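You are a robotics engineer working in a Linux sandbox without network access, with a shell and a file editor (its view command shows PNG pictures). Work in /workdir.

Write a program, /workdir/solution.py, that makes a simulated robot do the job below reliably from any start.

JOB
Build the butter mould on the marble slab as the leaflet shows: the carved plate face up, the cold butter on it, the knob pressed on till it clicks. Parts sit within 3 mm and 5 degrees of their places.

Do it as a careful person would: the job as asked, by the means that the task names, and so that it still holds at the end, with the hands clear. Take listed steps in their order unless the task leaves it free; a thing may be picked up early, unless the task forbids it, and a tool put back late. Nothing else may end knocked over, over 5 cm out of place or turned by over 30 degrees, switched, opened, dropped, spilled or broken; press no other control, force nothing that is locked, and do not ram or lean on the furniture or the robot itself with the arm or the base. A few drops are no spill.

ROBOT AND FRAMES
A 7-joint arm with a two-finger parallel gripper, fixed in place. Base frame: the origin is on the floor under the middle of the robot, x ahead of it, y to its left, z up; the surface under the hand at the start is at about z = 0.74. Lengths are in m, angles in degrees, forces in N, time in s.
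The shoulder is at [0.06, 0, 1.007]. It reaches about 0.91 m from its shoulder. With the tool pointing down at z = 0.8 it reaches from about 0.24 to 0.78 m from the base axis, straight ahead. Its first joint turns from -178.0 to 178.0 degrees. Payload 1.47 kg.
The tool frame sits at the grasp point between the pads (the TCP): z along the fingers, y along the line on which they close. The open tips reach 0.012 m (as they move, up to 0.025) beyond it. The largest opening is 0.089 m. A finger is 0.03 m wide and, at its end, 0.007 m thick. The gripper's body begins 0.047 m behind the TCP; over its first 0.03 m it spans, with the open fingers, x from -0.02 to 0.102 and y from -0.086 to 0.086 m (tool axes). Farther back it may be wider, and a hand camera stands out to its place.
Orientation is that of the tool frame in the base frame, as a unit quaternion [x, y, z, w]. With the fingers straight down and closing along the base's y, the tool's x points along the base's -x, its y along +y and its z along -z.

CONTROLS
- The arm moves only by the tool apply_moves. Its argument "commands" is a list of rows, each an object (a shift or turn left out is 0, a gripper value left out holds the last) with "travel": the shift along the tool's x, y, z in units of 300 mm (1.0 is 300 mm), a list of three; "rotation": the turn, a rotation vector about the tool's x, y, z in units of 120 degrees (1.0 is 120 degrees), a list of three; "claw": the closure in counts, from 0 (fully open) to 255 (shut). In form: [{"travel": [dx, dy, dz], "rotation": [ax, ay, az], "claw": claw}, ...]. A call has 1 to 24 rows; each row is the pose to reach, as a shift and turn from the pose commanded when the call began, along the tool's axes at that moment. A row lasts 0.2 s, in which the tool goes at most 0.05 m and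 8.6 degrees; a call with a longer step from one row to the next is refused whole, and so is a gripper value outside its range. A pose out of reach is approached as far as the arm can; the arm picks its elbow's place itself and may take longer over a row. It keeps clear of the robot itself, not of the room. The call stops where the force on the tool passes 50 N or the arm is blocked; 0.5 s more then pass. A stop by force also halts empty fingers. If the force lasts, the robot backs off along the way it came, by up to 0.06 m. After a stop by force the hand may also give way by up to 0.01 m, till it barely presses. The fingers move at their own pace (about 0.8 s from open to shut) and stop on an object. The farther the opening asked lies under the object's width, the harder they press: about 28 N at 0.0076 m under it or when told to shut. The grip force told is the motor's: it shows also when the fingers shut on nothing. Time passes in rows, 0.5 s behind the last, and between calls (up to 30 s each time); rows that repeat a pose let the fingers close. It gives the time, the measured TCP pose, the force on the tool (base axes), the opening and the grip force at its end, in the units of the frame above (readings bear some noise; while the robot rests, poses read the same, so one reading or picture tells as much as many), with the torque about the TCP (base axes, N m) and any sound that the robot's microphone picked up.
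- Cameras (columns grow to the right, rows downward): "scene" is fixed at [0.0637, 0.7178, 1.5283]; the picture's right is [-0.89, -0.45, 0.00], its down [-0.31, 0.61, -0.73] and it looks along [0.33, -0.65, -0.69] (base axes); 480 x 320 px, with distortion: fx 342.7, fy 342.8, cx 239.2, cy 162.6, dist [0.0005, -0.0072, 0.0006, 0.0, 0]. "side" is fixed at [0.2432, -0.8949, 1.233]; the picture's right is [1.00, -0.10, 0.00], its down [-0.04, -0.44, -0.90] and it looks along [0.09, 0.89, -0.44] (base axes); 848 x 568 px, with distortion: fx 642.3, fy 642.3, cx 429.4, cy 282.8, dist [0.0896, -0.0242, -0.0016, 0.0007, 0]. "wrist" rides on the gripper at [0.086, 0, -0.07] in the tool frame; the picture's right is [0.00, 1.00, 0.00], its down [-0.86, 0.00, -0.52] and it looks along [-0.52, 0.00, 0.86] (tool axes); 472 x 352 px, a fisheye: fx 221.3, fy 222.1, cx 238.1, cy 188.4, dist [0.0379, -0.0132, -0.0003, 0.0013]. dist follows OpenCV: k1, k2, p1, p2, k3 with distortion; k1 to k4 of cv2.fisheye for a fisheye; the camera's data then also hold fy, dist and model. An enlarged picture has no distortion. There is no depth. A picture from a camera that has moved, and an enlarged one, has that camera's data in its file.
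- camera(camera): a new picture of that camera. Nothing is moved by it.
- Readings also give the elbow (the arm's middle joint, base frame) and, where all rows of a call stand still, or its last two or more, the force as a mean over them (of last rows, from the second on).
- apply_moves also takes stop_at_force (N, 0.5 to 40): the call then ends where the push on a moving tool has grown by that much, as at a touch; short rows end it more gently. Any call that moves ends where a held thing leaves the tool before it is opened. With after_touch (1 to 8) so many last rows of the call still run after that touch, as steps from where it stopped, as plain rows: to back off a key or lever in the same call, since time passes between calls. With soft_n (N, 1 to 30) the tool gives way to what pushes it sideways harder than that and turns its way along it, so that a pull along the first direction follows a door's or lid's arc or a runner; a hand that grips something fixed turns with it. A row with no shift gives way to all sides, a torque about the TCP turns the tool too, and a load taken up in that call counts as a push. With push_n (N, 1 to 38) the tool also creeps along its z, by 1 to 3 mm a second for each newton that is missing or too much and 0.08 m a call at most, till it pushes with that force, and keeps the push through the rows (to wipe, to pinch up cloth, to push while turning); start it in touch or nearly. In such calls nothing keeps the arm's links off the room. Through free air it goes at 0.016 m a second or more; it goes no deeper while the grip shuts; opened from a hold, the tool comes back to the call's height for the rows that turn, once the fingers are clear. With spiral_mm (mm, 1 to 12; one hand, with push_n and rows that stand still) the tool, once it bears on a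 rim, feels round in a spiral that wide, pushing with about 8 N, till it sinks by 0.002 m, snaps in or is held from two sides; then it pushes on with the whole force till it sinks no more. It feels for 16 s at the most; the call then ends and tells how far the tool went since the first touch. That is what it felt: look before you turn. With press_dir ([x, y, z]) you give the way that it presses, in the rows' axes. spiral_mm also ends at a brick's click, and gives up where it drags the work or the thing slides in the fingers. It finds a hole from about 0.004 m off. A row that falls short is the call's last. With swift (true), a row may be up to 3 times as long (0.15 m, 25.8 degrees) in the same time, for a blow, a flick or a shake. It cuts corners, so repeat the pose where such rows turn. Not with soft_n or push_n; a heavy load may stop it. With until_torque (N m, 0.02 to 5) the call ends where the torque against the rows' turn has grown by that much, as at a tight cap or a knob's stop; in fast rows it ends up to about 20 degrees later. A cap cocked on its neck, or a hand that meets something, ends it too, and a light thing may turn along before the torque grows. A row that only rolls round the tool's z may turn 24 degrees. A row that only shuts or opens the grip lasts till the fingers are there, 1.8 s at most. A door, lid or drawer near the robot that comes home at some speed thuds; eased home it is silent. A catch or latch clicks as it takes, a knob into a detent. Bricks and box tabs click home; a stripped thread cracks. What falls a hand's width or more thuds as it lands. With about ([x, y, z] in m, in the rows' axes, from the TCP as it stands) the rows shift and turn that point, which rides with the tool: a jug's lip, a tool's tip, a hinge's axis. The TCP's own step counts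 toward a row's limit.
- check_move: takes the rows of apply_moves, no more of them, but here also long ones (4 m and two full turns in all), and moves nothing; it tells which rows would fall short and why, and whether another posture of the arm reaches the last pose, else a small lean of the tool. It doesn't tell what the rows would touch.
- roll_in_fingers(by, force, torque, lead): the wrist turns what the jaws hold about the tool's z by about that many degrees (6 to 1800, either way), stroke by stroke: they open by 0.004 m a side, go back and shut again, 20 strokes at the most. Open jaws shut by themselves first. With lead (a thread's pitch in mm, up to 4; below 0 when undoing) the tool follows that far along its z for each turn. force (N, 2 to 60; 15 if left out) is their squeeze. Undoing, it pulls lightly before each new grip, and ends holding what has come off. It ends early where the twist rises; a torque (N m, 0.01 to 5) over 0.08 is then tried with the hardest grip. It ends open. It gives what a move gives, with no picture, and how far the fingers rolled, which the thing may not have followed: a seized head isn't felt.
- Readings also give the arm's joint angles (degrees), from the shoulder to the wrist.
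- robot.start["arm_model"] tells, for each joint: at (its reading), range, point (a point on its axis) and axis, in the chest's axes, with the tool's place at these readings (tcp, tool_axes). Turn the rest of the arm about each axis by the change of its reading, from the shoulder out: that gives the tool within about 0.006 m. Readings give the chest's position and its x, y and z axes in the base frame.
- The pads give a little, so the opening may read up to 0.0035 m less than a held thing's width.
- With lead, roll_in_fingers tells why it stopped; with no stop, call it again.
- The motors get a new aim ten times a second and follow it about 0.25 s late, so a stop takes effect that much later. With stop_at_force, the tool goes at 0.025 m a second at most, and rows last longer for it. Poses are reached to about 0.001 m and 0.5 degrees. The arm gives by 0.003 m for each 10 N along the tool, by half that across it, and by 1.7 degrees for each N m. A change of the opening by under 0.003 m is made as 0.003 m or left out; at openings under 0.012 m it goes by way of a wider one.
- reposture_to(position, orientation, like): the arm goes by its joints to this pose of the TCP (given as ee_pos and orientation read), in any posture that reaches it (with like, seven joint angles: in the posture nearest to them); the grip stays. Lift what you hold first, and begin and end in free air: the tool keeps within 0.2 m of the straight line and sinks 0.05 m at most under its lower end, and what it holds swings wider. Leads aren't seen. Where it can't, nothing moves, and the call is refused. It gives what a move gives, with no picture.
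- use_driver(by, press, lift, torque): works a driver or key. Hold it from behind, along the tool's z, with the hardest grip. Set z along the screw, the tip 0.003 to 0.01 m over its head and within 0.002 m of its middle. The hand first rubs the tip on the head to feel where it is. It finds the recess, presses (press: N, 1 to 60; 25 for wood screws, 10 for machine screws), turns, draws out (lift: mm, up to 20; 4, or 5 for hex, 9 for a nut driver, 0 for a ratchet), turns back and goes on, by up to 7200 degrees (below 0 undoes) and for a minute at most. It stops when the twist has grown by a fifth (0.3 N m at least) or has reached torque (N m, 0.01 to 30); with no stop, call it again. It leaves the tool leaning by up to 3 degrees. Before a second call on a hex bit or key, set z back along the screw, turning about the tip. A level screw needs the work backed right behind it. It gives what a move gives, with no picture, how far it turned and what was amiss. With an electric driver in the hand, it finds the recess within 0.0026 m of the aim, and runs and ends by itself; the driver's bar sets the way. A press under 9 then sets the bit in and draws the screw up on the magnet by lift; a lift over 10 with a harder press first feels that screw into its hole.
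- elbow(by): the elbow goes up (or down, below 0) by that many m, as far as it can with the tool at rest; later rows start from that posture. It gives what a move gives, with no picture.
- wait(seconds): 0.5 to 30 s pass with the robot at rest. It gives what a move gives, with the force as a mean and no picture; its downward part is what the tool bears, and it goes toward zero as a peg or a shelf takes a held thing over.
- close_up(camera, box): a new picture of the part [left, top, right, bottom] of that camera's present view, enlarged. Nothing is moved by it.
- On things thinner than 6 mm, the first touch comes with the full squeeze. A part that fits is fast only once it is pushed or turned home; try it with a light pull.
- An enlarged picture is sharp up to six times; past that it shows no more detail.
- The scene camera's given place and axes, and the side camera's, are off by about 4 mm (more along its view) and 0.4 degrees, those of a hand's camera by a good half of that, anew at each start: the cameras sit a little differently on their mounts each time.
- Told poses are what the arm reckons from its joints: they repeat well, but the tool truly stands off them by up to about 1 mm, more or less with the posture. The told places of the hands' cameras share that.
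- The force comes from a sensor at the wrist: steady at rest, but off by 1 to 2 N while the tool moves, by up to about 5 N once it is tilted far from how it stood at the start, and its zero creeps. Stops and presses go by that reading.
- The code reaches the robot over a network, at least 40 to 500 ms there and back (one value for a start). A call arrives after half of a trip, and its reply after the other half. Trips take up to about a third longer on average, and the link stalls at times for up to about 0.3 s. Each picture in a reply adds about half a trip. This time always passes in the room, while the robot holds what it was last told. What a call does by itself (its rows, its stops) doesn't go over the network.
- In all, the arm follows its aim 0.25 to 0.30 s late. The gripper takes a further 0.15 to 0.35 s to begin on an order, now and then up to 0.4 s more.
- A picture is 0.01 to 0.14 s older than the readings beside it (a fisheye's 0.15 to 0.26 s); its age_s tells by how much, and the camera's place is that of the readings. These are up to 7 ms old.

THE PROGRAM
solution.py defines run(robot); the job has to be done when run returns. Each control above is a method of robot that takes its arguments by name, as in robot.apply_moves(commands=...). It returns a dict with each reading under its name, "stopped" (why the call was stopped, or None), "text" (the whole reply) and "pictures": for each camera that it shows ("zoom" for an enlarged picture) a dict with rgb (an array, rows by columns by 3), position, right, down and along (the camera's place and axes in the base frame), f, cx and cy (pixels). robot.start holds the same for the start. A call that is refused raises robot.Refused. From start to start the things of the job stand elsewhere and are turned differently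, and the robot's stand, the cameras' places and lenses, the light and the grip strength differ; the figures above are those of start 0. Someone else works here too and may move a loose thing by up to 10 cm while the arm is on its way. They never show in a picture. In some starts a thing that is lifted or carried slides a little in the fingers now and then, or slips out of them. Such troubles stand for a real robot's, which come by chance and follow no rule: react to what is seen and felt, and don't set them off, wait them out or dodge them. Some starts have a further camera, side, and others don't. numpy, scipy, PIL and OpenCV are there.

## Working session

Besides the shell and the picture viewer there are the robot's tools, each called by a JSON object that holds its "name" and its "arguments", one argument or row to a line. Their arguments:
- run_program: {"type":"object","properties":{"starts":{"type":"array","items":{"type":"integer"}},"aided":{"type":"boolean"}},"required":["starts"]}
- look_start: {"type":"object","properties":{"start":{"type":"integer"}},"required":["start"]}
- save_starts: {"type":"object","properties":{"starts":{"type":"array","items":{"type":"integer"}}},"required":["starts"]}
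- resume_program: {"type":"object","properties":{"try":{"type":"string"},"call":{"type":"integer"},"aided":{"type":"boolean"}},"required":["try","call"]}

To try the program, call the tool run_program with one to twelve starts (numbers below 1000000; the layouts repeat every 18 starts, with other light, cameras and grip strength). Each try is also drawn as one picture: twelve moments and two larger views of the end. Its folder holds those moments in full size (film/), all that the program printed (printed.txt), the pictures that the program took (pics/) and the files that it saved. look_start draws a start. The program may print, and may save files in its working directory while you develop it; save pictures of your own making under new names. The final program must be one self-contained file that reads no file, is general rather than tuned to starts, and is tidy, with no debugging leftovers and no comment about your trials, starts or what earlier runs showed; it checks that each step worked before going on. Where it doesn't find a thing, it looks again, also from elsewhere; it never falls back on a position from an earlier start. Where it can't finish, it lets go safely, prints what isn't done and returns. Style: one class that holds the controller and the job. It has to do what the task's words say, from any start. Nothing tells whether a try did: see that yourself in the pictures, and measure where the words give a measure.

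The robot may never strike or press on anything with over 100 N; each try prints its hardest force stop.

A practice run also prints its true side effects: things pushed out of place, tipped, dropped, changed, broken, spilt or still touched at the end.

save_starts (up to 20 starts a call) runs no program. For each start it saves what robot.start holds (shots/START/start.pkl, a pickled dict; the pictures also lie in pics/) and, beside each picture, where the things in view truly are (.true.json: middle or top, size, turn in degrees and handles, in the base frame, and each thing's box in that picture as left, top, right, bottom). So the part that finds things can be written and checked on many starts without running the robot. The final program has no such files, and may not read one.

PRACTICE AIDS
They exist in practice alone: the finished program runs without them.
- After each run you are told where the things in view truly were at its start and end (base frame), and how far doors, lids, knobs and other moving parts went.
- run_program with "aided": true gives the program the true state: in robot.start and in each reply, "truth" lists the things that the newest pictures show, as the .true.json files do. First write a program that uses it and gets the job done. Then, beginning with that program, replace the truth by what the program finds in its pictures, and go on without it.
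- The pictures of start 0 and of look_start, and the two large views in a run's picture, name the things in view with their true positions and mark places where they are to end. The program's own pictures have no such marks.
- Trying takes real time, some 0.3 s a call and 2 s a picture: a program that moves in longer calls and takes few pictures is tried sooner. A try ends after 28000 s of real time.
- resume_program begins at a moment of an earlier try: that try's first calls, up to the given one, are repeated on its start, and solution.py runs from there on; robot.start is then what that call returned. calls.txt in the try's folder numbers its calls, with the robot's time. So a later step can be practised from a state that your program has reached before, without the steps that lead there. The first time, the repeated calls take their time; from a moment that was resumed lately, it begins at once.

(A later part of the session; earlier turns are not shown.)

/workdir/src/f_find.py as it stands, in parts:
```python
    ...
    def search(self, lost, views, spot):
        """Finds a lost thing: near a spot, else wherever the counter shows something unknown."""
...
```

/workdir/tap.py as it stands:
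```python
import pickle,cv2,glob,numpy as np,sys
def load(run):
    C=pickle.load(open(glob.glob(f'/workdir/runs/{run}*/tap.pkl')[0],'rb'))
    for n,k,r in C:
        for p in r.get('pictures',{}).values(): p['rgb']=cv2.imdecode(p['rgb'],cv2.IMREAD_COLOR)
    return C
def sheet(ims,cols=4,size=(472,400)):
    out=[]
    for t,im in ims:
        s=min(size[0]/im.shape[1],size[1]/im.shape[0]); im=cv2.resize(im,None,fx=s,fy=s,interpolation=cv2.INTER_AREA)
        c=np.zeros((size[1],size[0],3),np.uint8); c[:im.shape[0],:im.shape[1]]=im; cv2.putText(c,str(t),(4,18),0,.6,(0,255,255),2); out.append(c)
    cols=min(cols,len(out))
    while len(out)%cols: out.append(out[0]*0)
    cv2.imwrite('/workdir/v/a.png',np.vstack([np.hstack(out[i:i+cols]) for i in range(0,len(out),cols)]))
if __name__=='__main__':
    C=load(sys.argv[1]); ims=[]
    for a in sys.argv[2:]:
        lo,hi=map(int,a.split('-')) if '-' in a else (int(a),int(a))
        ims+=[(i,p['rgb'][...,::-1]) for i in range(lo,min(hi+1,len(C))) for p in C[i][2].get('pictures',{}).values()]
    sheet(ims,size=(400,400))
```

```bash
cd /workdir && cat src/a_head.py src/e_plan.py; cat calls.py t21.py t48.py
```

```text
"""Builds the butter mould on the marble slab in the order of the leaflet.

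All things are found in the pictures of the hand camera by fitting edge models to them.
A pose is a 4 x 4 matrix. A thing's frame has its origin in the middle of its underside,
z up, x along its length and y across it, the way in which the fingers close on it.
"""
import contextlib
import itertools
from types import SimpleNamespace

import cv2
import numpy as np
from scipy.spatial.transform import Rotation

MM = 0.001
DEG = np.pi / 180
TABLE_Z = 0.74
SURVEY_Z = 1.15
WALL_DISTANCE = 0.78  # beyond this, what is not counter may be wall
FARTHEST = 0.95  # things are sought up to this far from the shoulder's axis

# Length, width and height of each thing's body, in mm.
SIZE = {"slab": (260, 160, 24), "side": (182, 18, 66), "end": (60, 14, 66),
        "staple": (88, 14, 25), "plate": (102, 50, 12), "butter": (99, 47, 42),
        "block": (102, 50, 24), "knob": (34, 34, 34), "rest": (100, 48, 22),
        "tile": (130, 80, 6), "leaflet": (420, 193, 265)}
LOOSE = {"side": 2, "butter": 1, "block": 1, "end": 2, "plate": 1, "rest": 1, "tile": 1,
         "staple": 2, "knob": 1}
PROPPED = ("butter", "staple")  # these may lie on the tile or the rest
ORDER = ("plate", "butter", "side", "side", "end", "end", "staple", "staple", "block", "knob")
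# Colour of each top face against the counter's: log red/green, log green/blue, log green.
COLOUR = {"slab": (0.18, -0.15, 0.44), "side": (0.32, 0.11, 0.22), "end": (0.35, 0.15, 0.14),
          "staple": (0.43, 0.45, -0.05), "plate": (0.55, 0.2, -0.62), "butter": (0.21, 0.19, 0.5),
          "block": (0.37, 0.17, 0.09), "knob": (0.51, 0.2, -0.44), "rest": (0.58, 0.27, -0.5),
          "tile": (-0.16, -0.39, -0.15), "leaflet": (0.19, -0.12, 0.45)}
GLARE = (0.17, 0.0, 0.65)

# The mould's measures, in mm.
PIN_X, PIN_Y, PIN_HEIGHT = 78.0, 35.0, 18.0
HOLE_X, HOLE_RADIUS = 78.2, 3.7
GROOVE_X, GROOVE_WIDTH, GROOVE_DEPTH = 59.2, 15.4, 5.1
STAPLE_LEG = 16.0
STUD_HEIGHT = 9.0
LEAFLET_RUN = 150.0

# For each part, in mm: the height of the fingertips over its underside, how far off its middle it
# may be taken, the heights over its seat at which it enters and below which it may be let go, and
# how far beside its place it may be left.
TIPS = {"plate": 2, "butter": 20, "side": 47, "end": 47, "staple": 12, "block": 13.5, "knob": 5}
OFF_MIDDLE = {"plate": 28, "butter": 16, "side": 30, "end": 7, "staple": 20, "block": 24, "knob": 0}
ENTRY = {"plate": 0, "butter": 0, "side": 18, "end": 66, "staple": 16, "block": 12, "knob": 9}
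RELEASE = {"plate": 1.5, "butter": 1.5, "side": 10.5, "end": 10.5, "staple": 7, "block": 2, "knob": 3}
LEEWAY = {"plate": 0.8, "butter": 1.6, "side": 2.0, "end": 2.2, "staple": 2.2, "block": 2.4, "knob": 2.4}
# The parts that a part fits into.
MATES = {"end": ("side",), "staple": ("side",), "block": ("side", "end"), "knob": ("block",)}
# The own axes about which half a turn leaves a part's shape the same.
SYMMETRY = {"side": (1,), "end": (0, 1, 2), "butter": (0, 1, 2), "plate": (0, 1, 2), "block": (2,), "staple": (2,)}
# The turns (degrees) that lay an upright part on each of its faces.
FACES = ((0, 0, 0), (0, 90, 0), (0, -90, 0), (90, 0, 0), (-90, 0, 0), (180, 0, 0))

FULL_OPENING = 0.0889
WIDEST = 0.07  # of what the fingers are put round
MOST_SLANT = 62 * DEG  # of the fingers against the plumb line
# How far under a part's width the fingers are asked to close, in mm.
LIGHT_GRIP, TURNING_GRIP, FIRM_GRIP, BUTTER_GRIP = 3.5, 6.0, 9.0, 4.2
# What is tried for a part in the fingers: shifts along the pads and slides down them (mm), and swings (degrees).
SHIFTS, SLIDES, SWINGS = sorted(range(-60, 61, 4), key=abs), range(0, 22, 3), (3, 6, 10, 16, 24)
PRESS_DEPTHS = (21, 24, 27, 30, 33, 36)  # mm, asked of the arm for one row
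SHOVE = 0.08  # how far a part is pushed along the counter where it can't be taken
TALLEST = 0.07  # of the things that stand loose on the counter
PART_ROOM, HAND_ROOM = 0.027, 0.014  # kept free under a carried part and under the hand
CELL, CELLS = 0.004, 640  # the map of heights, centred on the base

STEPS = 12  # samples to each side of an edge
MOUNT_SPREAD = (3 * MM,) * 3 + (0.3 * DEG,) * 3
MIN_RATING, SURE_RATING = 0.3, 0.6
SEARCH_REACH, SEARCH_HEIGHT = 0.16, 0.15  # of the room in which a lost part is sought at a time

# Headings of the hand for views from all sides, and for views from between those.
ALL_ROUND, BETWEEN = (135, 45, -45, -135), (165, 90, 0, -90)
UP, ALONG = np.array([0.0, 0.0, 1.0]), np.array([1.0, 0.0, 0.0])


class ButterMould:
    """The controller and the job."""

    def __init__(self, robot):
        self.robot = robot
        self.models = {kind: self.build_model(kind) for kind in SIZE}
        self.hand_skins = {}
        self.random = np.random.default_rng(0)
        self.trials = np.vstack([np.zeros(6), self.random.uniform(-1, 1, (1500, 6))])
        self.mount_fix = np.eye(4)
        self.reply = self.tool = self.opening = None
        self.held = None  # a part with its pose in the tool frame
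        self.clicked = False  # whether the knob was heard to take
        self.read(robot.start)
        self.aim = self.tool
        self.chest = np.array(robot.start["chest position"])
        self.shoulder = self.chest + robot.start["arm_model"]["point"][0]
        self.lens = robot.start["pictures"]["wrist"]
        self.counter_colour = self.greenest(self.lens)  # as the hand camera sees it
        self.mount = np.linalg.inv(self.tool) @ self.make_view(self.lens, self.counter_colour).told
        self.counter = None  # its outline
        self.mould = None  # the slab with the built parts
        self.built = []  # parts with their seats in the slab's frame
        self.things = []  # everything else on the counter
        self.missing = []  # things that are not where they were last known to be
        self.target = self.tool  # where the hand last set out for
        self.failures = []  # the targets of the steps that failed since a part was last built in


    # ------------------------------------------------------------------ planning

    def seat_between(self, x):
        """The seat across both sides, at their grooves or holes that lie near x (mm) on the slab."""
        a, b = (self.apply(side.seat, (x * MM * np.sign(side.seat[0, 0]), 0, 0))
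                for side in self.built if side.kind == "side")
        dx, dy, _ = (a - b) * np.sign(a[1] - b[1])
        return self.pose((*(a + b)[:2] / 2, SIZE["slab"][2] * MM), (0, 0, np.arctan2(dy, dx)))

    def seats(self, kind):
        """The places of the parts of a kind in the slab's frame, by the parts as they sit."""
        floor = self.pose((0, 0, SIZE["slab"][2] * MM))
        if kind == "plate":
            return [floor]
        if kind == "butter":
            return [self.raised(floor, SIZE["plate"][2] * MM)]
        if kind == "side":
            return [floor @ self.pose(turn=(0, 0, turn)) @ self.pose((0, PIN_Y * MM, 0)) for turn in (0, np.pi)]
        if kind == "end":
            return [self.seat_between(x) for x in (-GROOVE_X, GROOVE_X)]
        if kind == "staple":
            return [self.raised(self.seat_between(x), (SIZE["side"][2] - STAPLE_LEG) * MM) for x in (-HOLE_X, HOLE_X)]
        if kind == "block":
            sides, ends = ([part.seat for part in self.built if part.kind == k] for k in ("side", "end"))
            return [self.pose((np.mean(ends, axis=0)[0, 3], np.mean(sides, axis=0)[1, 3],
                               floor[2, 3] + (SIZE["plate"][2] + SIZE["butter"][2]) * MM),
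                              (0, 0, np.mean([np.arctan(side[1, 0] / side[0, 0]) for side in sides])))]
        return [self.pose(self.apply(part.seat, (0, 0, SIZE["block"][2] * MM)))
                for part in self.built if part.kind == "block"]

    @staticmethod
    def turns(kind):
        """The turns about its upright axis that leave a part looking the same."""
        return np.arange(0, 360, {"side": 360, "knob": 30}.get(kind, 180)) * DEG

    def slots(self, kind):
        """The free seats of a kind, each with every turn in which a part may sit there."""
        taken = [part.slot.number for part in self.built if part.kind == kind]
        return [SimpleNamespace(kind=kind, number=number, turn=turn)
                for number in range(LOOSE[kind]) if number not in taken for turn in self.turns(kind)]

    def goal(self, slot):
        """The pose in the base frame of a part that sits in a slot."""
        return self.mould.pose @ self.seats(slot.kind)[slot.number] @ self.pose(turn=(0, 0, slot.turn))

    def misfit(self, pose, slot):
        """How far (mm) a part's lower corners lie beside their places, and how high over them."""
        size = self.models[slot.kind].size * (slot.kind != "knob")
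        corners = np.array([(-1, -1, 0), (-1, 1, 0), (1, -1, 0), (1, 1, 0)]) * size / 2
        error = (self.apply(np.linalg.inv(self.goal(slot)) @ pose, corners) - corners) / MM
        return np.abs(error[:, :2]).max(), error[:, 2].mean()

    def grasps(self, kind):
        """Costs and tool poses in the frame of an upright part that suit its seat, the cheapest first."""
        depth = self.tip_depth((SIZE[kind][1] - 2) * MM)
        grasps = []
        for heading, tilt, share in itertools.product(
                self.turns("knob" if kind == "knob" else "plate"), (0, 8, -8, 16, -16, 25, -25),
                (0, 0.5, -0.5, 1, -1) if OFF_MIDDLE[kind] else (0,)):
            tips = np.array([share * OFF_MIDDLE[kind], 0, TIPS[kind] + 15 * np.sin(abs(tilt) * DEG)]) * MM
            grasps.append((abs(tilt) / 8 + 1.5 * abs(share),
                           self.hand_pose(tips, heading, tilt * DEG) @ self.pose((0, 0, -depth))))
        return sorted(grasps, key=lambda grasp: grasp[0])

    def awkwardness(self, tool, opening, things):
        """The cost of having the open hand at a pose and lifting it from there; inf if it can't be."""
        fingers, body = (min(self.clearance(tool, points, things), self.apply(tool, points)[:, 2].min() - floor) / MM
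                         for points, floor in zip(self.hand_points(opening), (TABLE_Z, TABLE_Z + 5 * MM)))
        lifted = self.raised(tool, max(TABLE_Z + TALLEST + 0.045 - tool[2, 3], 0.05))
        if fingers < 0.9 or body < 3.0 or not (self.reachable(lifted) and self.reachable(tool)):
            return np.inf
        heading = abs(self.polar(tool)[3]) / DEG
        failed = sum(np.linalg.norm((tool - other)[:2, 3]) < 0.06 and np.abs(tool - other)[:3, :3].max() < 0.1
                     for other in self.failures)
        return max(0, 5 - fingers) + max(0, 15 - body) / 3 + max(0, heading - 120) / 40 + failed ** 2

    def depth(self, kind, grasp):
        """How far the fingers have to draw back from a grasp to be clear of the part."""
        points = self.apply(np.linalg.inv(grasp), self.skin(self.models[kind].bulk, 5 * MM))
        return self.tip_depth(0.0) - points[np.abs(points[:, 0]) < 0.02, 2].min(initial=0.02)

    def hold(self, part, grasp, width, squeeze):
        """A grasp with the opening that best suits the things round a part, and its cost."""
        cost, opening = min((self.awkwardness(part.pose @ grasp, width + 2 * margin * MM, self.obstacles(part))
                             + (9 - margin) / 5, width + 2 * margin * MM) for margin in (9, 6, 4))
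        before = grasp @ self.pose(-(self.depth(part.kind, grasp) + 8 * MM) * UP)
        hand, tool = np.vstack(self.hand_points(opening)), part.pose @ before
        over = self.raised(tool, max(0, self.corners(part)[..., 2].max() + HAND_ROOM + 0.02 - tool[2, 3]))
        if cost < np.inf and not (self.reachable(tool) and self.reachable(over) and all(
                self.clearance(self.raised(tool, height), hand, self.obstacles()) > 2 * MM
                for height in (0, 0.02, 0.05))):
            cost = np.inf
        return SimpleNamespace(part=part, grasp=grasp, before=before, width=width, opening=opening, cost=cost,
                               squeeze=(BUTTER_GRIP if part.kind == "butter" else squeeze) * MM)

    def plan(self, part):
        """The cheapest hold in which an upright part can be taken and seated, with its slot, or None."""
        kind, best = part.kind, None
        width, others = SIZE[kind][1] * MM, self.obstacles(part, self.mould)
        fingers = self.hand_points(width + 6 * MM)[0]
        for cost, grasp in self.grasps(kind) if self.lean(part.pose) < 20 * DEG else ():
            if best is not None and cost >= best.cost:
                break
            hold = self.hold(part, grasp, width, LIGHT_GRIP)
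            for slot in self.slots(kind) if hold.cost < np.inf else ():
                tool = self.raised(self.goal(slot) @ grasp, RELEASE[kind] * MM)
                swing = abs(self.polar(tool)[3] - self.polar(part.pose @ grasp)[3])
                total = cost + hold.cost + 0.1 * swing + self.awkwardness(tool, width + 8 * MM, others)
                if (total < (np.inf if best is None else best.cost)
                        and self.clearance(tool, fingers, [self.mould]) > 0.5 * MM
                        and self.reachable(self.raised(tool, ENTRY[kind] * MM + 0.035))):
                    best = SimpleNamespace(hold=hold, slot=slot, cost=total)
        return best

    @staticmethod
    def steps(kind, face):
        """How many quarter turns in the fingers it takes to set a part upright from a face."""
        if face[0] == 0:
            return int(face[1] != 0)
        return 1 if abs(face[0]) == 90 and SIZE[kind][0] * MM < WIDEST else 2

    def finger_frames(self, part):
        """The tool's axes in a part's frame for grasps from above, with the part's width in them."""
        for axis, sign, angle in itertools.product(range(3), (1, -1), np.arange(0, 360, 15) * DEG):
            across, first, second = np.roll(np.eye(3), -axis, axis=0)
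            along = np.cos(angle) * first + np.sin(angle) * second
            frame, faces = np.eye(4), self.models[part.kind].bulk[0] @ across
            frame[:3] = np.transpose([np.cross(sign * across, along), sign * across, along, faces.mean() * across])
            if (np.ptp(faces) < WIDEST and abs(part.pose[2, axis]) < 0.7
                    and np.pi - self.lean(part.pose @ frame) < MOST_SLANT and self.reachable(part.pose @ frame)):
                yield frame, np.ptp(faces)

    def moves(self, part):
        """The grasps of a part that lies anyhow, each with a face to lay it on, the cheapest first."""
        kind, core, moves = part.kind, self.models[part.kind].core, []
        pad = np.array(list(itertools.product(np.arange(-13.5, 15, 3), [0], np.arange(-25.5, 0, 3)))) * MM
        depths = np.arange(-8, 17, 1.5 if np.ptp(core, axis=0).min() < 15 * MM and kind != "end" else 3)
        for frame, width in self.finger_frames(part):
            across, hand = np.abs(frame[:3, 1]), np.vstack(self.hand_points(width))
            spots = np.array(list(itertools.product(*[
                np.mean(ends) + np.linspace(-1, 1, 1 + 2 * int(np.ptp(ends) / 0.024)) * (np.ptp(ends) / 2 - 5 * MM)
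                * (np.ptp(ends) >= 0.024) for ends in (core * (1 - across)).T])))
            tips = np.vstack([spots + frame[:3, 3] + beyond * MM * frame[:3, 2] for beyond in depths])
            points = tips[:, None] + pad @ frame[:3, :3].T
            covered = ((points > core[0]) & (points < core[1]) | (across > 0)).all(-1)
            area = 9.0 * covered.sum(1)
            bearing = (points * covered[..., None]).sum(1) / np.maximum(covered.sum(1), 1)[:, None]
            lever = np.linalg.norm((bearing - core.mean(0)) * (1 - across), axis=1) / MM
            costs = lever / (3 if kind == "butter" else 8) + np.maximum(0, 400 - area) / 60
            places = tips - self.tip_depth(width) * frame[:3, 2]

            def lowest(pose):
                return self.apply(pose, places)[:, 2] + (hand @ (pose @ frame)[2, :3]).min() - TABLE_Z

            for face in FACES:
                laid = self.laid(kind, face, np.zeros(3), 0)
                slants = np.pi - np.array([self.lean(part.pose @ frame), self.lean(laid @ frame)])
                if slants[1] < MOST_SLANT:
                    free = (area > 40) & (lowest(part.pose) > 1.2 * MM) & (lowest(laid) > 2 * MM)
                    extra = 30 * self.steps(kind, face) + ((slants / (30 * DEG)) ** 2).sum()
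                    moves += [SimpleNamespace(cost=cost + extra, width=width, face=face,
                                              grasp=self.pose(place - frame[:3, 3]) @ frame)
                              for cost, place in zip(costs[free], places[free])]
        alone = [self.thing(kind, np.eye(4))]
        for move in sorted(moves, key=lambda move: move.cost):
            fingers, body = self.hand_points(move.width + 8 * MM)
            if (self.gap(self.apply(move.grasp, body), alone) > 6 * MM
                    and self.gap(self.apply(move.grasp, fingers), alone) > 2 * MM):
                yield move

    def handy(self, part, face):
        """Whether a part that lies on a face can be taken for its seat, or for a turn towards upright."""
        steps = self.steps(part.kind, face)
        if steps == 0:
            grasps = [(grasp, SIZE[part.kind][1] * MM) for _, grasp in self.grasps(part.kind)[:4]]
        else:
            grasps = [(move.grasp, move.width) for move in itertools.islice(self.moves(part), 12)
                      if self.steps(part.kind, move.face) < steps]
        return any(self.hold(part, grasp, width, LIGHT_GRIP).cost < 6 for grasp, width in grasps)

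    def free_place(self, part, move):
        """The best pose on the free counter in which a move may end, or None."""
        kind, others = part.kind, self.obstacles(part)
        spots = self.grid(self.shoulder - 0.7, self.shoulder + 0.7, 0.035, 0.0).reshape(-1, 3)
        spots = spots[self.on_counter(spots, 0.11)]
        room = cv2.distanceTransform((self.relief(others) == 0).astype(np.uint8), cv2.DIST_L2, 5) * CELL
        room = room[tuple(self.cells(spots).T[::-1])] - self.models[kind].size[0] / 2
        radius = np.linalg.norm((spots - self.shoulder)[:, :2], axis=1)
        costs = (np.linalg.norm(spots - self.middle(part), axis=1) / 0.08 + np.maximum(0, 0.08 - room) / 0.012
                 + ((radius - 0.45) / 0.09) ** 2)
        heading, options = self.polar(part.pose @ move.grasp)[3], []
        skin = self.skin(self.models[kind].bulk, 0.01)
        for index, yaw in itertools.product(costs.argsort()[:6], np.arange(0, 360, 30) * DEG):
            pose = self.laid(kind, move.face, spots[index], yaw)
            tool, gap = pose @ move.grasp, self.clearance(pose, skin, others)
            if gap > 0.012:
                options.append((costs[index] + max(0, 0.05 - gap) / 0.01 + abs(self.polar(tool)[3] - heading)
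                                + self.awkwardness(tool, move.width + 8 * MM, others), pose))
        lay, found = part.pose, None
        for cost, part.pose in sorted(options, key=lambda option: option[0])[:12]:
            if cost < np.inf and self.handy(part, move.face):
                found = part.pose
                break
        part.pose = lay
        return found

    def plan_move(self, part):
        """A hold and a place that bring a part to the free counter, as near to upright as can be, or None."""
        best, tried = None, {face: [] for face in FACES}
        for move in self.moves(part):
            if best is not None and move.cost >= best.cost:
                break
            if len(tried[move.face]) == 4:
                continue
            hold = self.hold(part, move.grasp, move.width, TURNING_GRIP)
            frame = move.grasp[:3, :3].round(2).tolist()
            if move.cost + hold.cost < (np.inf if best is None else best.cost) and frame not in tried[move.face]:
                tried[move.face].append(frame)
                place = self.free_place(part, move)
                if place is not None:
                    best = SimpleNamespace(hold=hold, place=place, cost=move.cost + hold.cost)
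        return best

    def plan_shove(self, part):
        """The shift that brings a part to a better place, and where the shut fingers begin to push, or None."""
        others, middle = self.obstacles(part), self.middle(part)
        skin, hand = self.skin(self.models[part.kind].bulk, 0.01), np.vstack(self.hand_points(0.0))
        outward, options = self.unit((middle - self.shoulder) * (1, 1, 0)), []
        for bearing in np.arange(0, 360, 30) * DEG:
            shift = SHOVE * np.array([np.cos(bearing), np.sin(bearing), 0])
            gaps = [self.clearance(self.pose(share * shift) @ part.pose, skin, others) for share in (0.2, 0.6, 1)]
            radius = np.linalg.norm((middle + shift - self.shoulder)[:2])
            cost = ((radius - 0.45) / 0.06) ** 2 + max(0, 0.06 - gaps[-1]) / 0.01
            if min(gaps) > 0 and self.on_counter(middle + shift, 0.06):
                options += [(cost + tilt / 15, shift, tilt * DEG, bearing + turn * DEG)
                            for tilt, turn in itertools.product((0, 15, 30, 45), (90, 270, 180, 0))]
        for _, shift, tilt, heading in sorted(options, key=lambda option: option[0]):
            tool = (self.pose(middle, tilt * np.cross(outward, UP)) @ self.hand_pose((0, 0, 0), heading)
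                    @ self.pose(-self.tip_depth(0.0) * UP))
            tool = self.raised(tool, TABLE_Z + 3 * MM - self.apply(tool, hand)[:, 2].min())
            while min(self.gap(self.apply(self.raised(tool, height), hand), [part]) for height in (0, 0.03)) < 6 * MM:
                tool = self.pose(-0.04 * shift) @ tool
            if all(self.awkwardness(self.pose(share * shift) @ tool, 0.0, others) < 8 for share in (0, 0.3, 0.7, 1)):
                return shift, tool
        return None
import tap,sys
C=tap.load(sys.argv[1]); lo,hi=map(int,sys.argv[2].split('-')); name=sys.argv[3] if len(sys.argv)>3 else None
for i in range(lo,min(hi+1,len(C))):
    n,k,r=C[i]
    if 'ee_pos' in r: print(i,n[:5],r['t'],r['ee_pos'],r['contact_force'],r['wrist_torque'],r['width'],r['finger_force'],len(k.get('commands',[])),(r['stopped'] or '')[:48],[l for l in r['text'].split('\n') if 'sound' in l or 'hear' in l])
    else: print(i,n,r.get('refused',''))
    if name:
        for t in r.get('truth',[]):
            if name in t['name']: print('      ',t['centre'],t['yaw'],t['tilt'],t['foot_top_z'])
from t9 import *
def load(run):
    C=tap.load(run); S=pickle.load(open(glob.glob(f'/workdir/runs/{run}*/states.pkl')[0],'rb'))
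    b=ButterMould(SimpleNamespace(start=C[0][2],Refused=KeyError))
    return C,S,b
def at(b,S,call,name):
    return restore(b,[s for s in S if s[0]==call and s[1]==name][0][2])
def views(b,C,idx):
    keep=b.tool,b.opening; out=[V(b,C,i) for i in idx]; b.tool,b.opening=keep; return out
if __name__=='__main__':
    np.set_printoptions(precision=2,suppress=True,linewidth=170)
    C,S,b=load('029_start59')
    for call,kind,cur in ((509,'side',510),(634,'side',635),(856,'block',859)):
        at(b,S,call,'advance'); part=[t for t in b.things if t.kind==kind][0]
        hold=(b.plan(part) or b.plan_move(part)).hold
        b.read(last(C,cur)); b.aim=b.tool
        hover=b.raised(part.pose@hold.before,.01); target=b.raised(hover,max(0,TABLE_Z+TALLEST+.03-hover[2,3]))
        s,g=b.polar(b.tool),b.polar(target); print(call,s,g,b.posture(b.tool),b.posture(target))
        ways=sorted(b.ways(s,g),key=lambda o:o[0]); print(len(ways))
        w=ways[0][1]
        for p in w[::3]: print('  ',p,b.posture(b.from_polar(p)))
from t21 import *
np.set_printoptions(precision=2,suppress=True,linewidth=190)
C,S,b=load('035_start105'); b.tied=1
at(b,S,270,'rearrange'); b.read(last(C,270)); print(b.shoulder, b.polar(b.tool))
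part=[t for t in b.things if t.kind=='side'][0]; print(b.mmdeg(part.pose))
plan=b.plan_move(part); hold=plan.hold
hover=b.raised(part.pose@hold.before,.01); target=b.raised(hover,max(0,TABLE_Z+TALLEST+.03-hover[2,3]))
print(b.polar(target),b.posture(target),b.polar(part.pose@hold.grasp),b.posture(part.pose@hold.grasp))
b.opening=hold.opening
s,g=b.polar(b.tool),b.polar(target)
ways=sorted(b.ways(s,g),key=lambda o:o[0]); print(len(ways))
w=ways[0][1]
for p in [*w[::3],w[-1]]: print('  ',p,b.posture(b.from_polar(p)))
```

```bash
cd /workdir && sed -n 205,258p runs/041_start132/log.txt; python3 - <<'E'
import tap
C=tap.load('041_start132')
for i in list(range(347,354))+list(range(378,384))+list(range(397,402))+list(range(414,419)):
    n,k,r=C[i]
    print(i,n,r.get('ee_pos'),r.get('orientation'),r.get('joint angles'),len(k.get('commands',[])),r.get('stopped'),r.get('refused'))
    if i in (351,352,381,382,400,399): print('   TEXT',r.get('text','')[:700])
E
```

```text
 348 inspect staple 0.893 [0.33 -0.20 0.11 -0.01 -0.36 -0.43]
 348 BUILT staple 0.531 0.114 False
 348 MOVE staple 6.58 [-6.83 0.00 32.33 0.00 150.00 0.00] 0.032 [0.00 0.00 1.00] [550.00 -245.10]
 352 elbow [-175.4, -80.2, 90.6, 99.0, 114.4, 133.7, -137.2] None
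 352 INTERRUPTED the way to the staple is not free
 356 elbow [-135.5, -20.6, 104.7, 110.1, 21.8, 66.1, -145.6] None
 359 elbow [-174.5, -31.6, 140.3, 83.0, 20.3, 72.8, -52.5] None
 362 elbow [-173.0, -39.2, 121.6, 82.1, 33.4, 77.2, 21.1] None
 365 elbow [-149.8, -17.5, 108.8, 110.4, 18.4, 64.9, 115.7] None
 366   review rest 412 0.857 0.296
 366   review block 367 0.835 0.326
 366   review knob 158 0.82 0.298
 366   review staple 457 0.863 0.276
 368 elbow [-135.6, 15.9, 132.7, 127.5, -12.7, 64.1, 139.5] None
 371 elbow [-132.7, -9.5, 124.1, 109.9, 8.7, 64.9, 33.7] None
 374 elbow [-130.3, -7.9, 132.4, 110.1, 6.3, 64.6, -44.6] None
 377 elbow [-128.8, 14.7, 137.1, 127.8, -10.9, 63.4, -120.4] None
 378   member plate 0 0 0 0.626 -0.2
 378   member butter 244 0.93 0.932 0.761 -0.129
 378   member side 576 0.855 0.868 0.371 -0.214
 378   member side 583 0.907 0.909 0.519 -0.382
 378   member end 171 0.847 0.934 0.393 -0.0945
 378   member end 176 0.748 0.836 0.579 0.84
 378   member staple 319 0.865 0.887 0.141 -0.085
 378 MOVE staple 7.37 [-7.93 0.00 32.58 155.88 0.00 90.00] 0.032 [0.00 0.00 1.00] [550.00 -245.10]
 382 INTERRUPTED row 1 steps farther than a row can; nothing moved
 387 elbow [-152.7, -22.0, 105.4, 109.0, 23.3, 66.6, 112.4] None
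 390 elbow [-175.2, -44.0, 115.2, 80.3, 39.6, 80.1, 18.1] None
 393 elbow [-172.4, -36.4, 129.0, 81.4, 28.4, 75.5, -56.7] None
 396 elbow [-152.8, -13.0, 121.0, 109.9, 12.5, 63.8, -138.6] None
 397   review rest 484 0.851 0.293
 397   review block 340 0.844 0.332
 397   review knob 136 0.815 0.316
 397   review staple 434 0.854 0.265
 397 MOVE staple 7.58 [-6.83 0.00 32.33 0.00 150.00 0.00] 0.032 [0.00 0.00 1.00] [550.00 -245.10]
 400 elbow [-175.4, -73.9, 92.3, 88.8, 84.2, 121.9, -161.5] None
 400 INTERRUPTED the way to the staple is not free
 404 elbow [-123.0, -11.2, 92.2, 117.6, 12.4, 62.5, -138.6] None
 407 elbow [-174.7, -24.7, 139.0, 92.7, 17.2, 69.0, -51.3] None
 410 elbow [-173.4, -31.1, 122.8, 92.0, 27.1, 71.8, 22.6] None
 413 elbow [-140.8, -4.2, 100.1, 117.8, 4.8, 61.3, 125.2] None
 414   review rest 512 0.842 0.289
 414   review block 423 0.834 0.316
 414   review knob 162 0.787 0.308
 414   review staple 404 0.845 0.259
 414 MOVE staple 8.37 [-7.93 0.00 32.58 155.88 0.00 90.00] 0.032 [0.00 0.00 1.00] [550.00 -245.10]
 417 elbow [-175.5, -45.7, 118.7, 99.2, 66.5, 84.8, 42.0] None
 418 refit staple 0.929 [0.13 0.38 -0.03 1.46 -0.01 -0.01]
 420 refit staple 0.913 [0.08 -0.35 -0.09 -0.29 -0.02 -0.02]
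 424 grip 14 18.7
 425 held 0.774 [0.73 0.54 0.22 -0.01 -0.10 0.10]
 428 elbow [-171.9, -49.1, 161.7, 89.4, -41.1, 76.5, 135.1] None
 430 held 0.863 [0.18 -0.26 -0.07 0.01 0.02 -0.08]
 432 stopped stopped in row 4: the force on the tool changed by [0.554, -0.2373, 0.7767] [0.3, 0.2, 0.2]
347 camera None None None 0 None None
348 close_up None None None 0 None None
349 apply_moves [0.521, 0.0726, 0.8919] [0.998, 0.003, -0.067, -0.002] [-139.4, -11.8, 146.0, 116.2, 8.8, 61.9, 1.7] 2 None None
350 apply_moves [0.5406, -0.2646, 0.8699] [0.783, 0.421, 0.404, -0.214] [-175.2, -84.5, 87.1, 99.6, 119.2, 137.0, -135.4] 20 None None
351 apply_moves [0.5408, -0.2644, 0.8695] [0.782, 0.419, 0.407, -0.216] [-175.4, -84.3, 87.5, 99.5, 119.3, 137.1, -135.2] 2 None None
   TEXT t: 683.4
ee_pos: [0.5408, -0.2644, 0.8695]
orientation: [0.782, 0.419, 0.407, -0.216]
contact_force: [-0.2, 0.1, 0.4]
wrist_torque: [-0.01, -0.01, -0.03]
width: 0.0323
finger_force: 0.0
joint angles: [-175.4, -84.3, 87.5, 99.5, 119.3, 137.1, -135.2]
elbow: [0.3551, -0.0289, 1.0379]
out of reach, approached as far as the arm can: row 1 (row 1: joint 1 at its end (1 is at the shoulder); short by 0.041 m and 7.0 degrees)
joints allow a turn about the tool's z of: [310.0, -40.0]
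chest position: [0.0, -0.0001, 1.007]
chest axes: [[1.0, 0.0, 0.0], [0.0, 1.0, 0.0], [0.0, 0.0, 1.0]]
352 elbow [0.5406, -0.2644, 0.8696] [0.782, 0.419, 0.408, -0.217] [-175.4, -80.2, 90.6, 99.0, 114.4, 133.7, -137.2] 0 None None
   TEXT t: 684.7
ee_pos: [0.5406, -0.2644, 0.8696]
orientation: [0.782, 0.419, 0.408, -0.217]
contact_force: [0.0, 0.2, 0.2]
wrist_torque: [0.0, -0.01, -0.03]
width: 0.0323
finger_force: 0.1
joint angles: [-175.4, -80.2, 90.6, 99.0, 114.4, 133.7, -137.2]
elbow: [0.352, -0.0289, 1.056]
out of reach, approached as far as the arm can: row 1
chest position: [0.0, -0.0001, 1.007]
chest axes: [[1.0, 0.0, 0.0], [0.0, 1.0, 0.0], [0.0, 0.0, 1.0]]
353 apply_moves [0.5391, -0.2644, 0.8704] [0.783, 0.419, 0.407, -0.216] [-175.4, -80.1, 90.4, 99.3, 114.2, 133.9, -137.3] 7 None None
378 close_up None None None 0 None None
379 apply_moves [0.4718, 0.0381, 0.9686] [0.386, 0.923, 0.002, 0.0] [-128.8, 14.7, 137.1, 127.8, -10.9, 63.4, -120.4] 2 None None
380 apply_moves [0.46, -0.2092, 0.8521] [0.978, 0.157, -0.135, 0.022] [-154.7, -21.1, 128.4, 118.7, 6.2, 59.5, -47.9] 20 None None
381 apply_moves [0.5224, -0.3027, 0.8534] [0.893, -0.406, -0.178, -0.079] [-175.2, -78.1, 89.5, 70.0, 71.8, 115.8, -18.6] 20 None None
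   TEXT t: 746.1
ee_pos: [0.5224, -0.3027, 0.8534]
orientation: [0.893, -0.406, -0.178, -0.079]
contact_force: [-0.1, 0.3, 0.6]
wrist_torque: [-0.05, -0.05, 0.01]
width: 0.0323
finger_force: 0.0
joint angles: [-175.2, -78.1, 89.5, 70.0, 71.8, 115.8, -18.6]
elbow: [0.35, -0.0278, 1.068]
out of reach, approached as far as the arm can: row 12 (row 12: joint 1 at its end (1 is at the shoulder); short by 0.006 m and 8.0 degrees)
joints allow a turn about the tool's z of: [190.0, -150.0]
chest position: [0.0, -0.0001, 1.007]
chest axes: [[1.0, 0.0, 0.0], [0.0, 1.0, 0.0], [0.0, 0.0, 1.0]]
382 apply_moves None None None 4 None row 1 steps farther than a row can; nothing moved
   TEXT 
383 apply_moves [0.5222, -0.3033, 0.8548] [0.892, -0.407, -0.177, -0.079] [-175.3, -78.0, 89.6, 70.0, 71.6, 115.8, -18.6] 7 None None
397 camera None None None 0 None None
398 apply_moves [0.5072, -0.2329, 0.9567] [0.63, 0.777, 0.0, 0.0] [-152.8, -13.0, 121.0, 109.9, 12.5, 63.8, -138.6] 2 None None
399 apply_moves [0.4939, -0.2839, 0.8527] [0.727, 0.617, 0.228, -0.197] [-175.3, -75.1, 91.2, 88.8, 85.2, 122.9, -161.6] 18 None None
   TEXT t: 781.3
ee_pos: [0.4939, -0.2839, 0.8527]
orientation: [0.727, 0.617, 0.228, -0.197]
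contact_force: [0.4, 0.4, 0.8]
wrist_torque: [-0.09, 0.03, 0.04]
width: 0.0323
finger_force: 0.0
joint angles: [-175.3, -75.1, 91.2, 88.8, 85.2, 122.9, -161.6]
elbow: [0.3469, -0.029, 1.081]
out of reach, approached as far as the arm can: row 10 (row 10: joint 1 at its end (1 is at the shoulder); short by 0.004 m and 3.0 degrees)
joints allow a turn about the tool's z of: [330.0, -10.0]
chest position: [0.0, -0.0001, 1.007]
chest axes: [[1.0, 0.0001, 0.0], [-0.0001, 1.0, 0.0], [0.0, 0.0, 1.0]]
400 elbow [0.494, -0.2839, 0.853] [0.726, 0.617, 0.229, -0.197] [-175.4, -73.9, 92.3, 88.8, 84.2, 121.9, -161.5] 0 None None
   TEXT t: 782.5
ee_pos: [0.494, -0.2839, 0.853]
orientation: [0.726, 0.617, 0.229, -0.197]
contact_force: [0.1, 0.5, 0.6]
wrist_torque: [-0.07, 0.01, 0.01]
width: 0.0323
finger_force: 0.0
joint angles: [-175.4, -73.9, 92.3, 88.8, 84.2, 121.9, -161.5]
elbow: [0.345, -0.0301, 1.0862]
out of reach, approached as far as the arm can: row 1
chest position: [0.0, -0.0001, 1.007]
chest axes: [[1.0, 0.0, 0.0], [0.0, 1.0, 0.0], [0.0, 0.0, 1.0]]
401 apply_moves [0.4938, -0.284, 0.8539] [0.726, 0.617, 0.229, -0.197] [-175.4, -73.9, 92.2, 88.7, 84.2, 122.0, -161.4] 7 None None
414 camera None None None 0 None None
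415 apply_moves [0.4245, -0.2984, 0.9562] [-0.103, 0.995, -0.001, 0.002] [-140.8, -4.3, 100.0, 117.8, 4.9, 61.3, 125.1] 2 None None
416 apply_moves [0.5272, -0.2843, 0.8467] [-0.485, 0.835, 0.131, 0.223] [-174.2, -47.4, 116.3, 99.1, 68.3, 86.5, 41.4] 15 None None
417 elbow [0.5269, -0.2846, 0.8464] [-0.485, 0.835, 0.131, 0.223] [-175.5, -45.7, 118.7, 99.2, 66.5, 84.8, 42.0] 0 None None
418 close_up None None None 0 None None
```

```bash
cd /workdir && python3 - <<'E'
import tap,glob,os
import numpy as np
C=tap.load('041_start132')
prev=None
for i,(n,k,r) in enumerate(C[:350]):
    if 'joint angles' in r:
        j=r['joint angles']
        if prev is None or abs(j[2]-prev[2])>25: print(i,n,r['ee_pos'],j,len(k.get('commands',[])))
        prev=j
E
grep -c elbow runs/039_*/log.txt runs/040_*/log.txt runs/041_*/log.txt
```

```text
0 start [0.4123, -0.2102, 1.0407] [-40.0, -13.5, 8.2, 118.8, 1.9, 74.5, 147.5] 0
27 apply_moves [0.4766, 0.0345, 0.9224] [5.9, -6.8, -1.1, 132.2, -0.2, 54.4, -129.4] 20
159 elbow [0.4746, 0.2389, 0.8484] [23.8, 11.0, 6.4, 124.4, -2.0, 44.8, 53.3] 0
295 apply_moves [0.5596, -0.2277, 0.8142] [5.3, 47.6, -13.2, 87.8, -43.8, 80.5, 135.6] 20
316 apply_moves [0.3941, 0.0701, 0.8293] [-25.4, -18.8, 53.3, 160.5, -41.5, 29.6, 114.4] 20
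317 apply_moves [0.4022, 0.2478, 0.8003] [-59.5, -36.2, 119.1, 140.4, -51.9, 37.4, 140.6] 12
318 elbow [0.4023, 0.2477, 0.8002] [-93.7, -21.0, 154.1, 138.1, -70.6, 55.3, 151.4] 0
339 elbow [0.5168, 0.0729, 0.8968] [-161.8, -9.1, 169.9, 116.8, 3.0, 62.1, 6.2] 0
runs/039_start108/log.txt:1
runs/039_start109/log.txt:2
runs/039_start110/log.txt:1
runs/039_start111/log.txt:2
runs/039_start112/log.txt:4
runs/039_start113/log.txt:9
runs/039_start114/log.txt:4
runs/039_start115/log.txt:18
runs/039_start116/log.txt:10
runs/039_start117/log.txt:11
runs/039_start118/log.txt:7
runs/039_start119/log.txt:9
runs/040_start120/log.txt:1
runs/040_start121/log.txt:1
runs/040_start122/log.txt:4
runs/040_start123/log.txt:6
runs/040_start124/log.txt:3
runs/040_start125/log.txt:4
runs/040_start126/log.txt:2
runs/040_start127/log.txt:9
runs/040_start128/log.txt:2
runs/040_start129/log.txt:4
runs/040_start130/log.txt:4
runs/040_start131/log.txt:2
runs/041_start132/log.txt:57
runs/041_start133/log.txt:5
runs/041_start134/log.txt:1
runs/041_start135/log.txt:8
runs/041_start136/log.txt:8
runs/041_start137/log.txt:2
runs/041_start138/log.txt:5
runs/041_start139/log.txt:2
runs/041_start140/log.txt:11
runs/041_start141/log.txt:5
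runs/041_start142/log.txt:5
runs/041_start143/log.txt:7
```

```bash
cd /workdir && python3 - <<'E'
import glob,re
for f in sorted(glob.glob('runs/03[3-9]_*/log.txt')+glob.glob('runs/04*/log.txt')):
    L=[l for l in open(f) if ' elbow ' in l]
    js=[eval(re.search(r'\[.*?\]',l).group()) for l in L]
    big=[j for j in js if abs(j[2])>40]
    if big: print(f,len(js),len(big),max(abs(j[2]) for j in big),max(abs(j[0]) for j in big))
E
```

```text
runs/033_start87/log.txt 10 6 52.4 52.3
runs/033_start88/log.txt 4 1 51.0 4.4
runs/033_start91/log.txt 3 1 42.4 14.2
runs/033_start93/log.txt 3 1 44.2 9.6
runs/033_start94/log.txt 18 8 51.8 37.5
runs/033_start95/log.txt 4 1 47.5 56.1
runs/035_start100/log.txt 4 1 40.3 62.5
runs/035_start101/log.txt 4 1 47.1 7.2
runs/035_start104/log.txt 14 8 54.9 62.1
runs/035_start105/log.txt 7 4 55.7 70.2
runs/035_start106/log.txt 3 1 48.5 1.9
runs/035_start107/log.txt 9 1 49.4 3.5
runs/035_start97/log.txt 5 1 40.7 9.8
runs/035_start98/log.txt 4 1 40.6 1.8
runs/035_start99/log.txt 8 5 55.3 10.2
runs/037_start106/log.txt 2 1 46.2 8.0
runs/039_start112/log.txt 4 3 67.6 32.6
runs/039_start113/log.txt 9 3 60.4 67.9
runs/039_start115/log.txt 18 13 162.7 166.0
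runs/039_start116/log.txt 10 4 48.5 31.8
runs/039_start117/log.txt 11 5 44.8 22.5
runs/039_start118/log.txt 7 4 48.8 24.8
runs/039_start119/log.txt 9 5 70.4 35.2
runs/040_start123/log.txt 6 4 52.6 40.4
runs/040_start124/log.txt 3 2 46.7 21.0
runs/040_start125/log.txt 4 2 44.9 32.5
runs/040_start127/log.txt 9 3 52.3 58.4
runs/040_start129/log.txt 4 1 44.0 2.9
runs/040_start130/log.txt 4 1 44.4 7.0
runs/041_start132/log.txt 57 50 169.9 175.5
runs/041_start133/log.txt 5 1 40.8 9.8
runs/041_start135/log.txt 8 3 54.5 25.6
runs/041_start136/log.txt 8 3 43.7 13.9
runs/041_start137/log.txt 2 1 46.1 23.1
runs/041_start140/log.txt 11 6 53.4 76.1
runs/041_start141/log.txt 5 3 50.0 43.7
runs/041_start142/log.txt 5 2 54.7 51.6
runs/041_start143/log.txt 7 4 65.9 45.7
```

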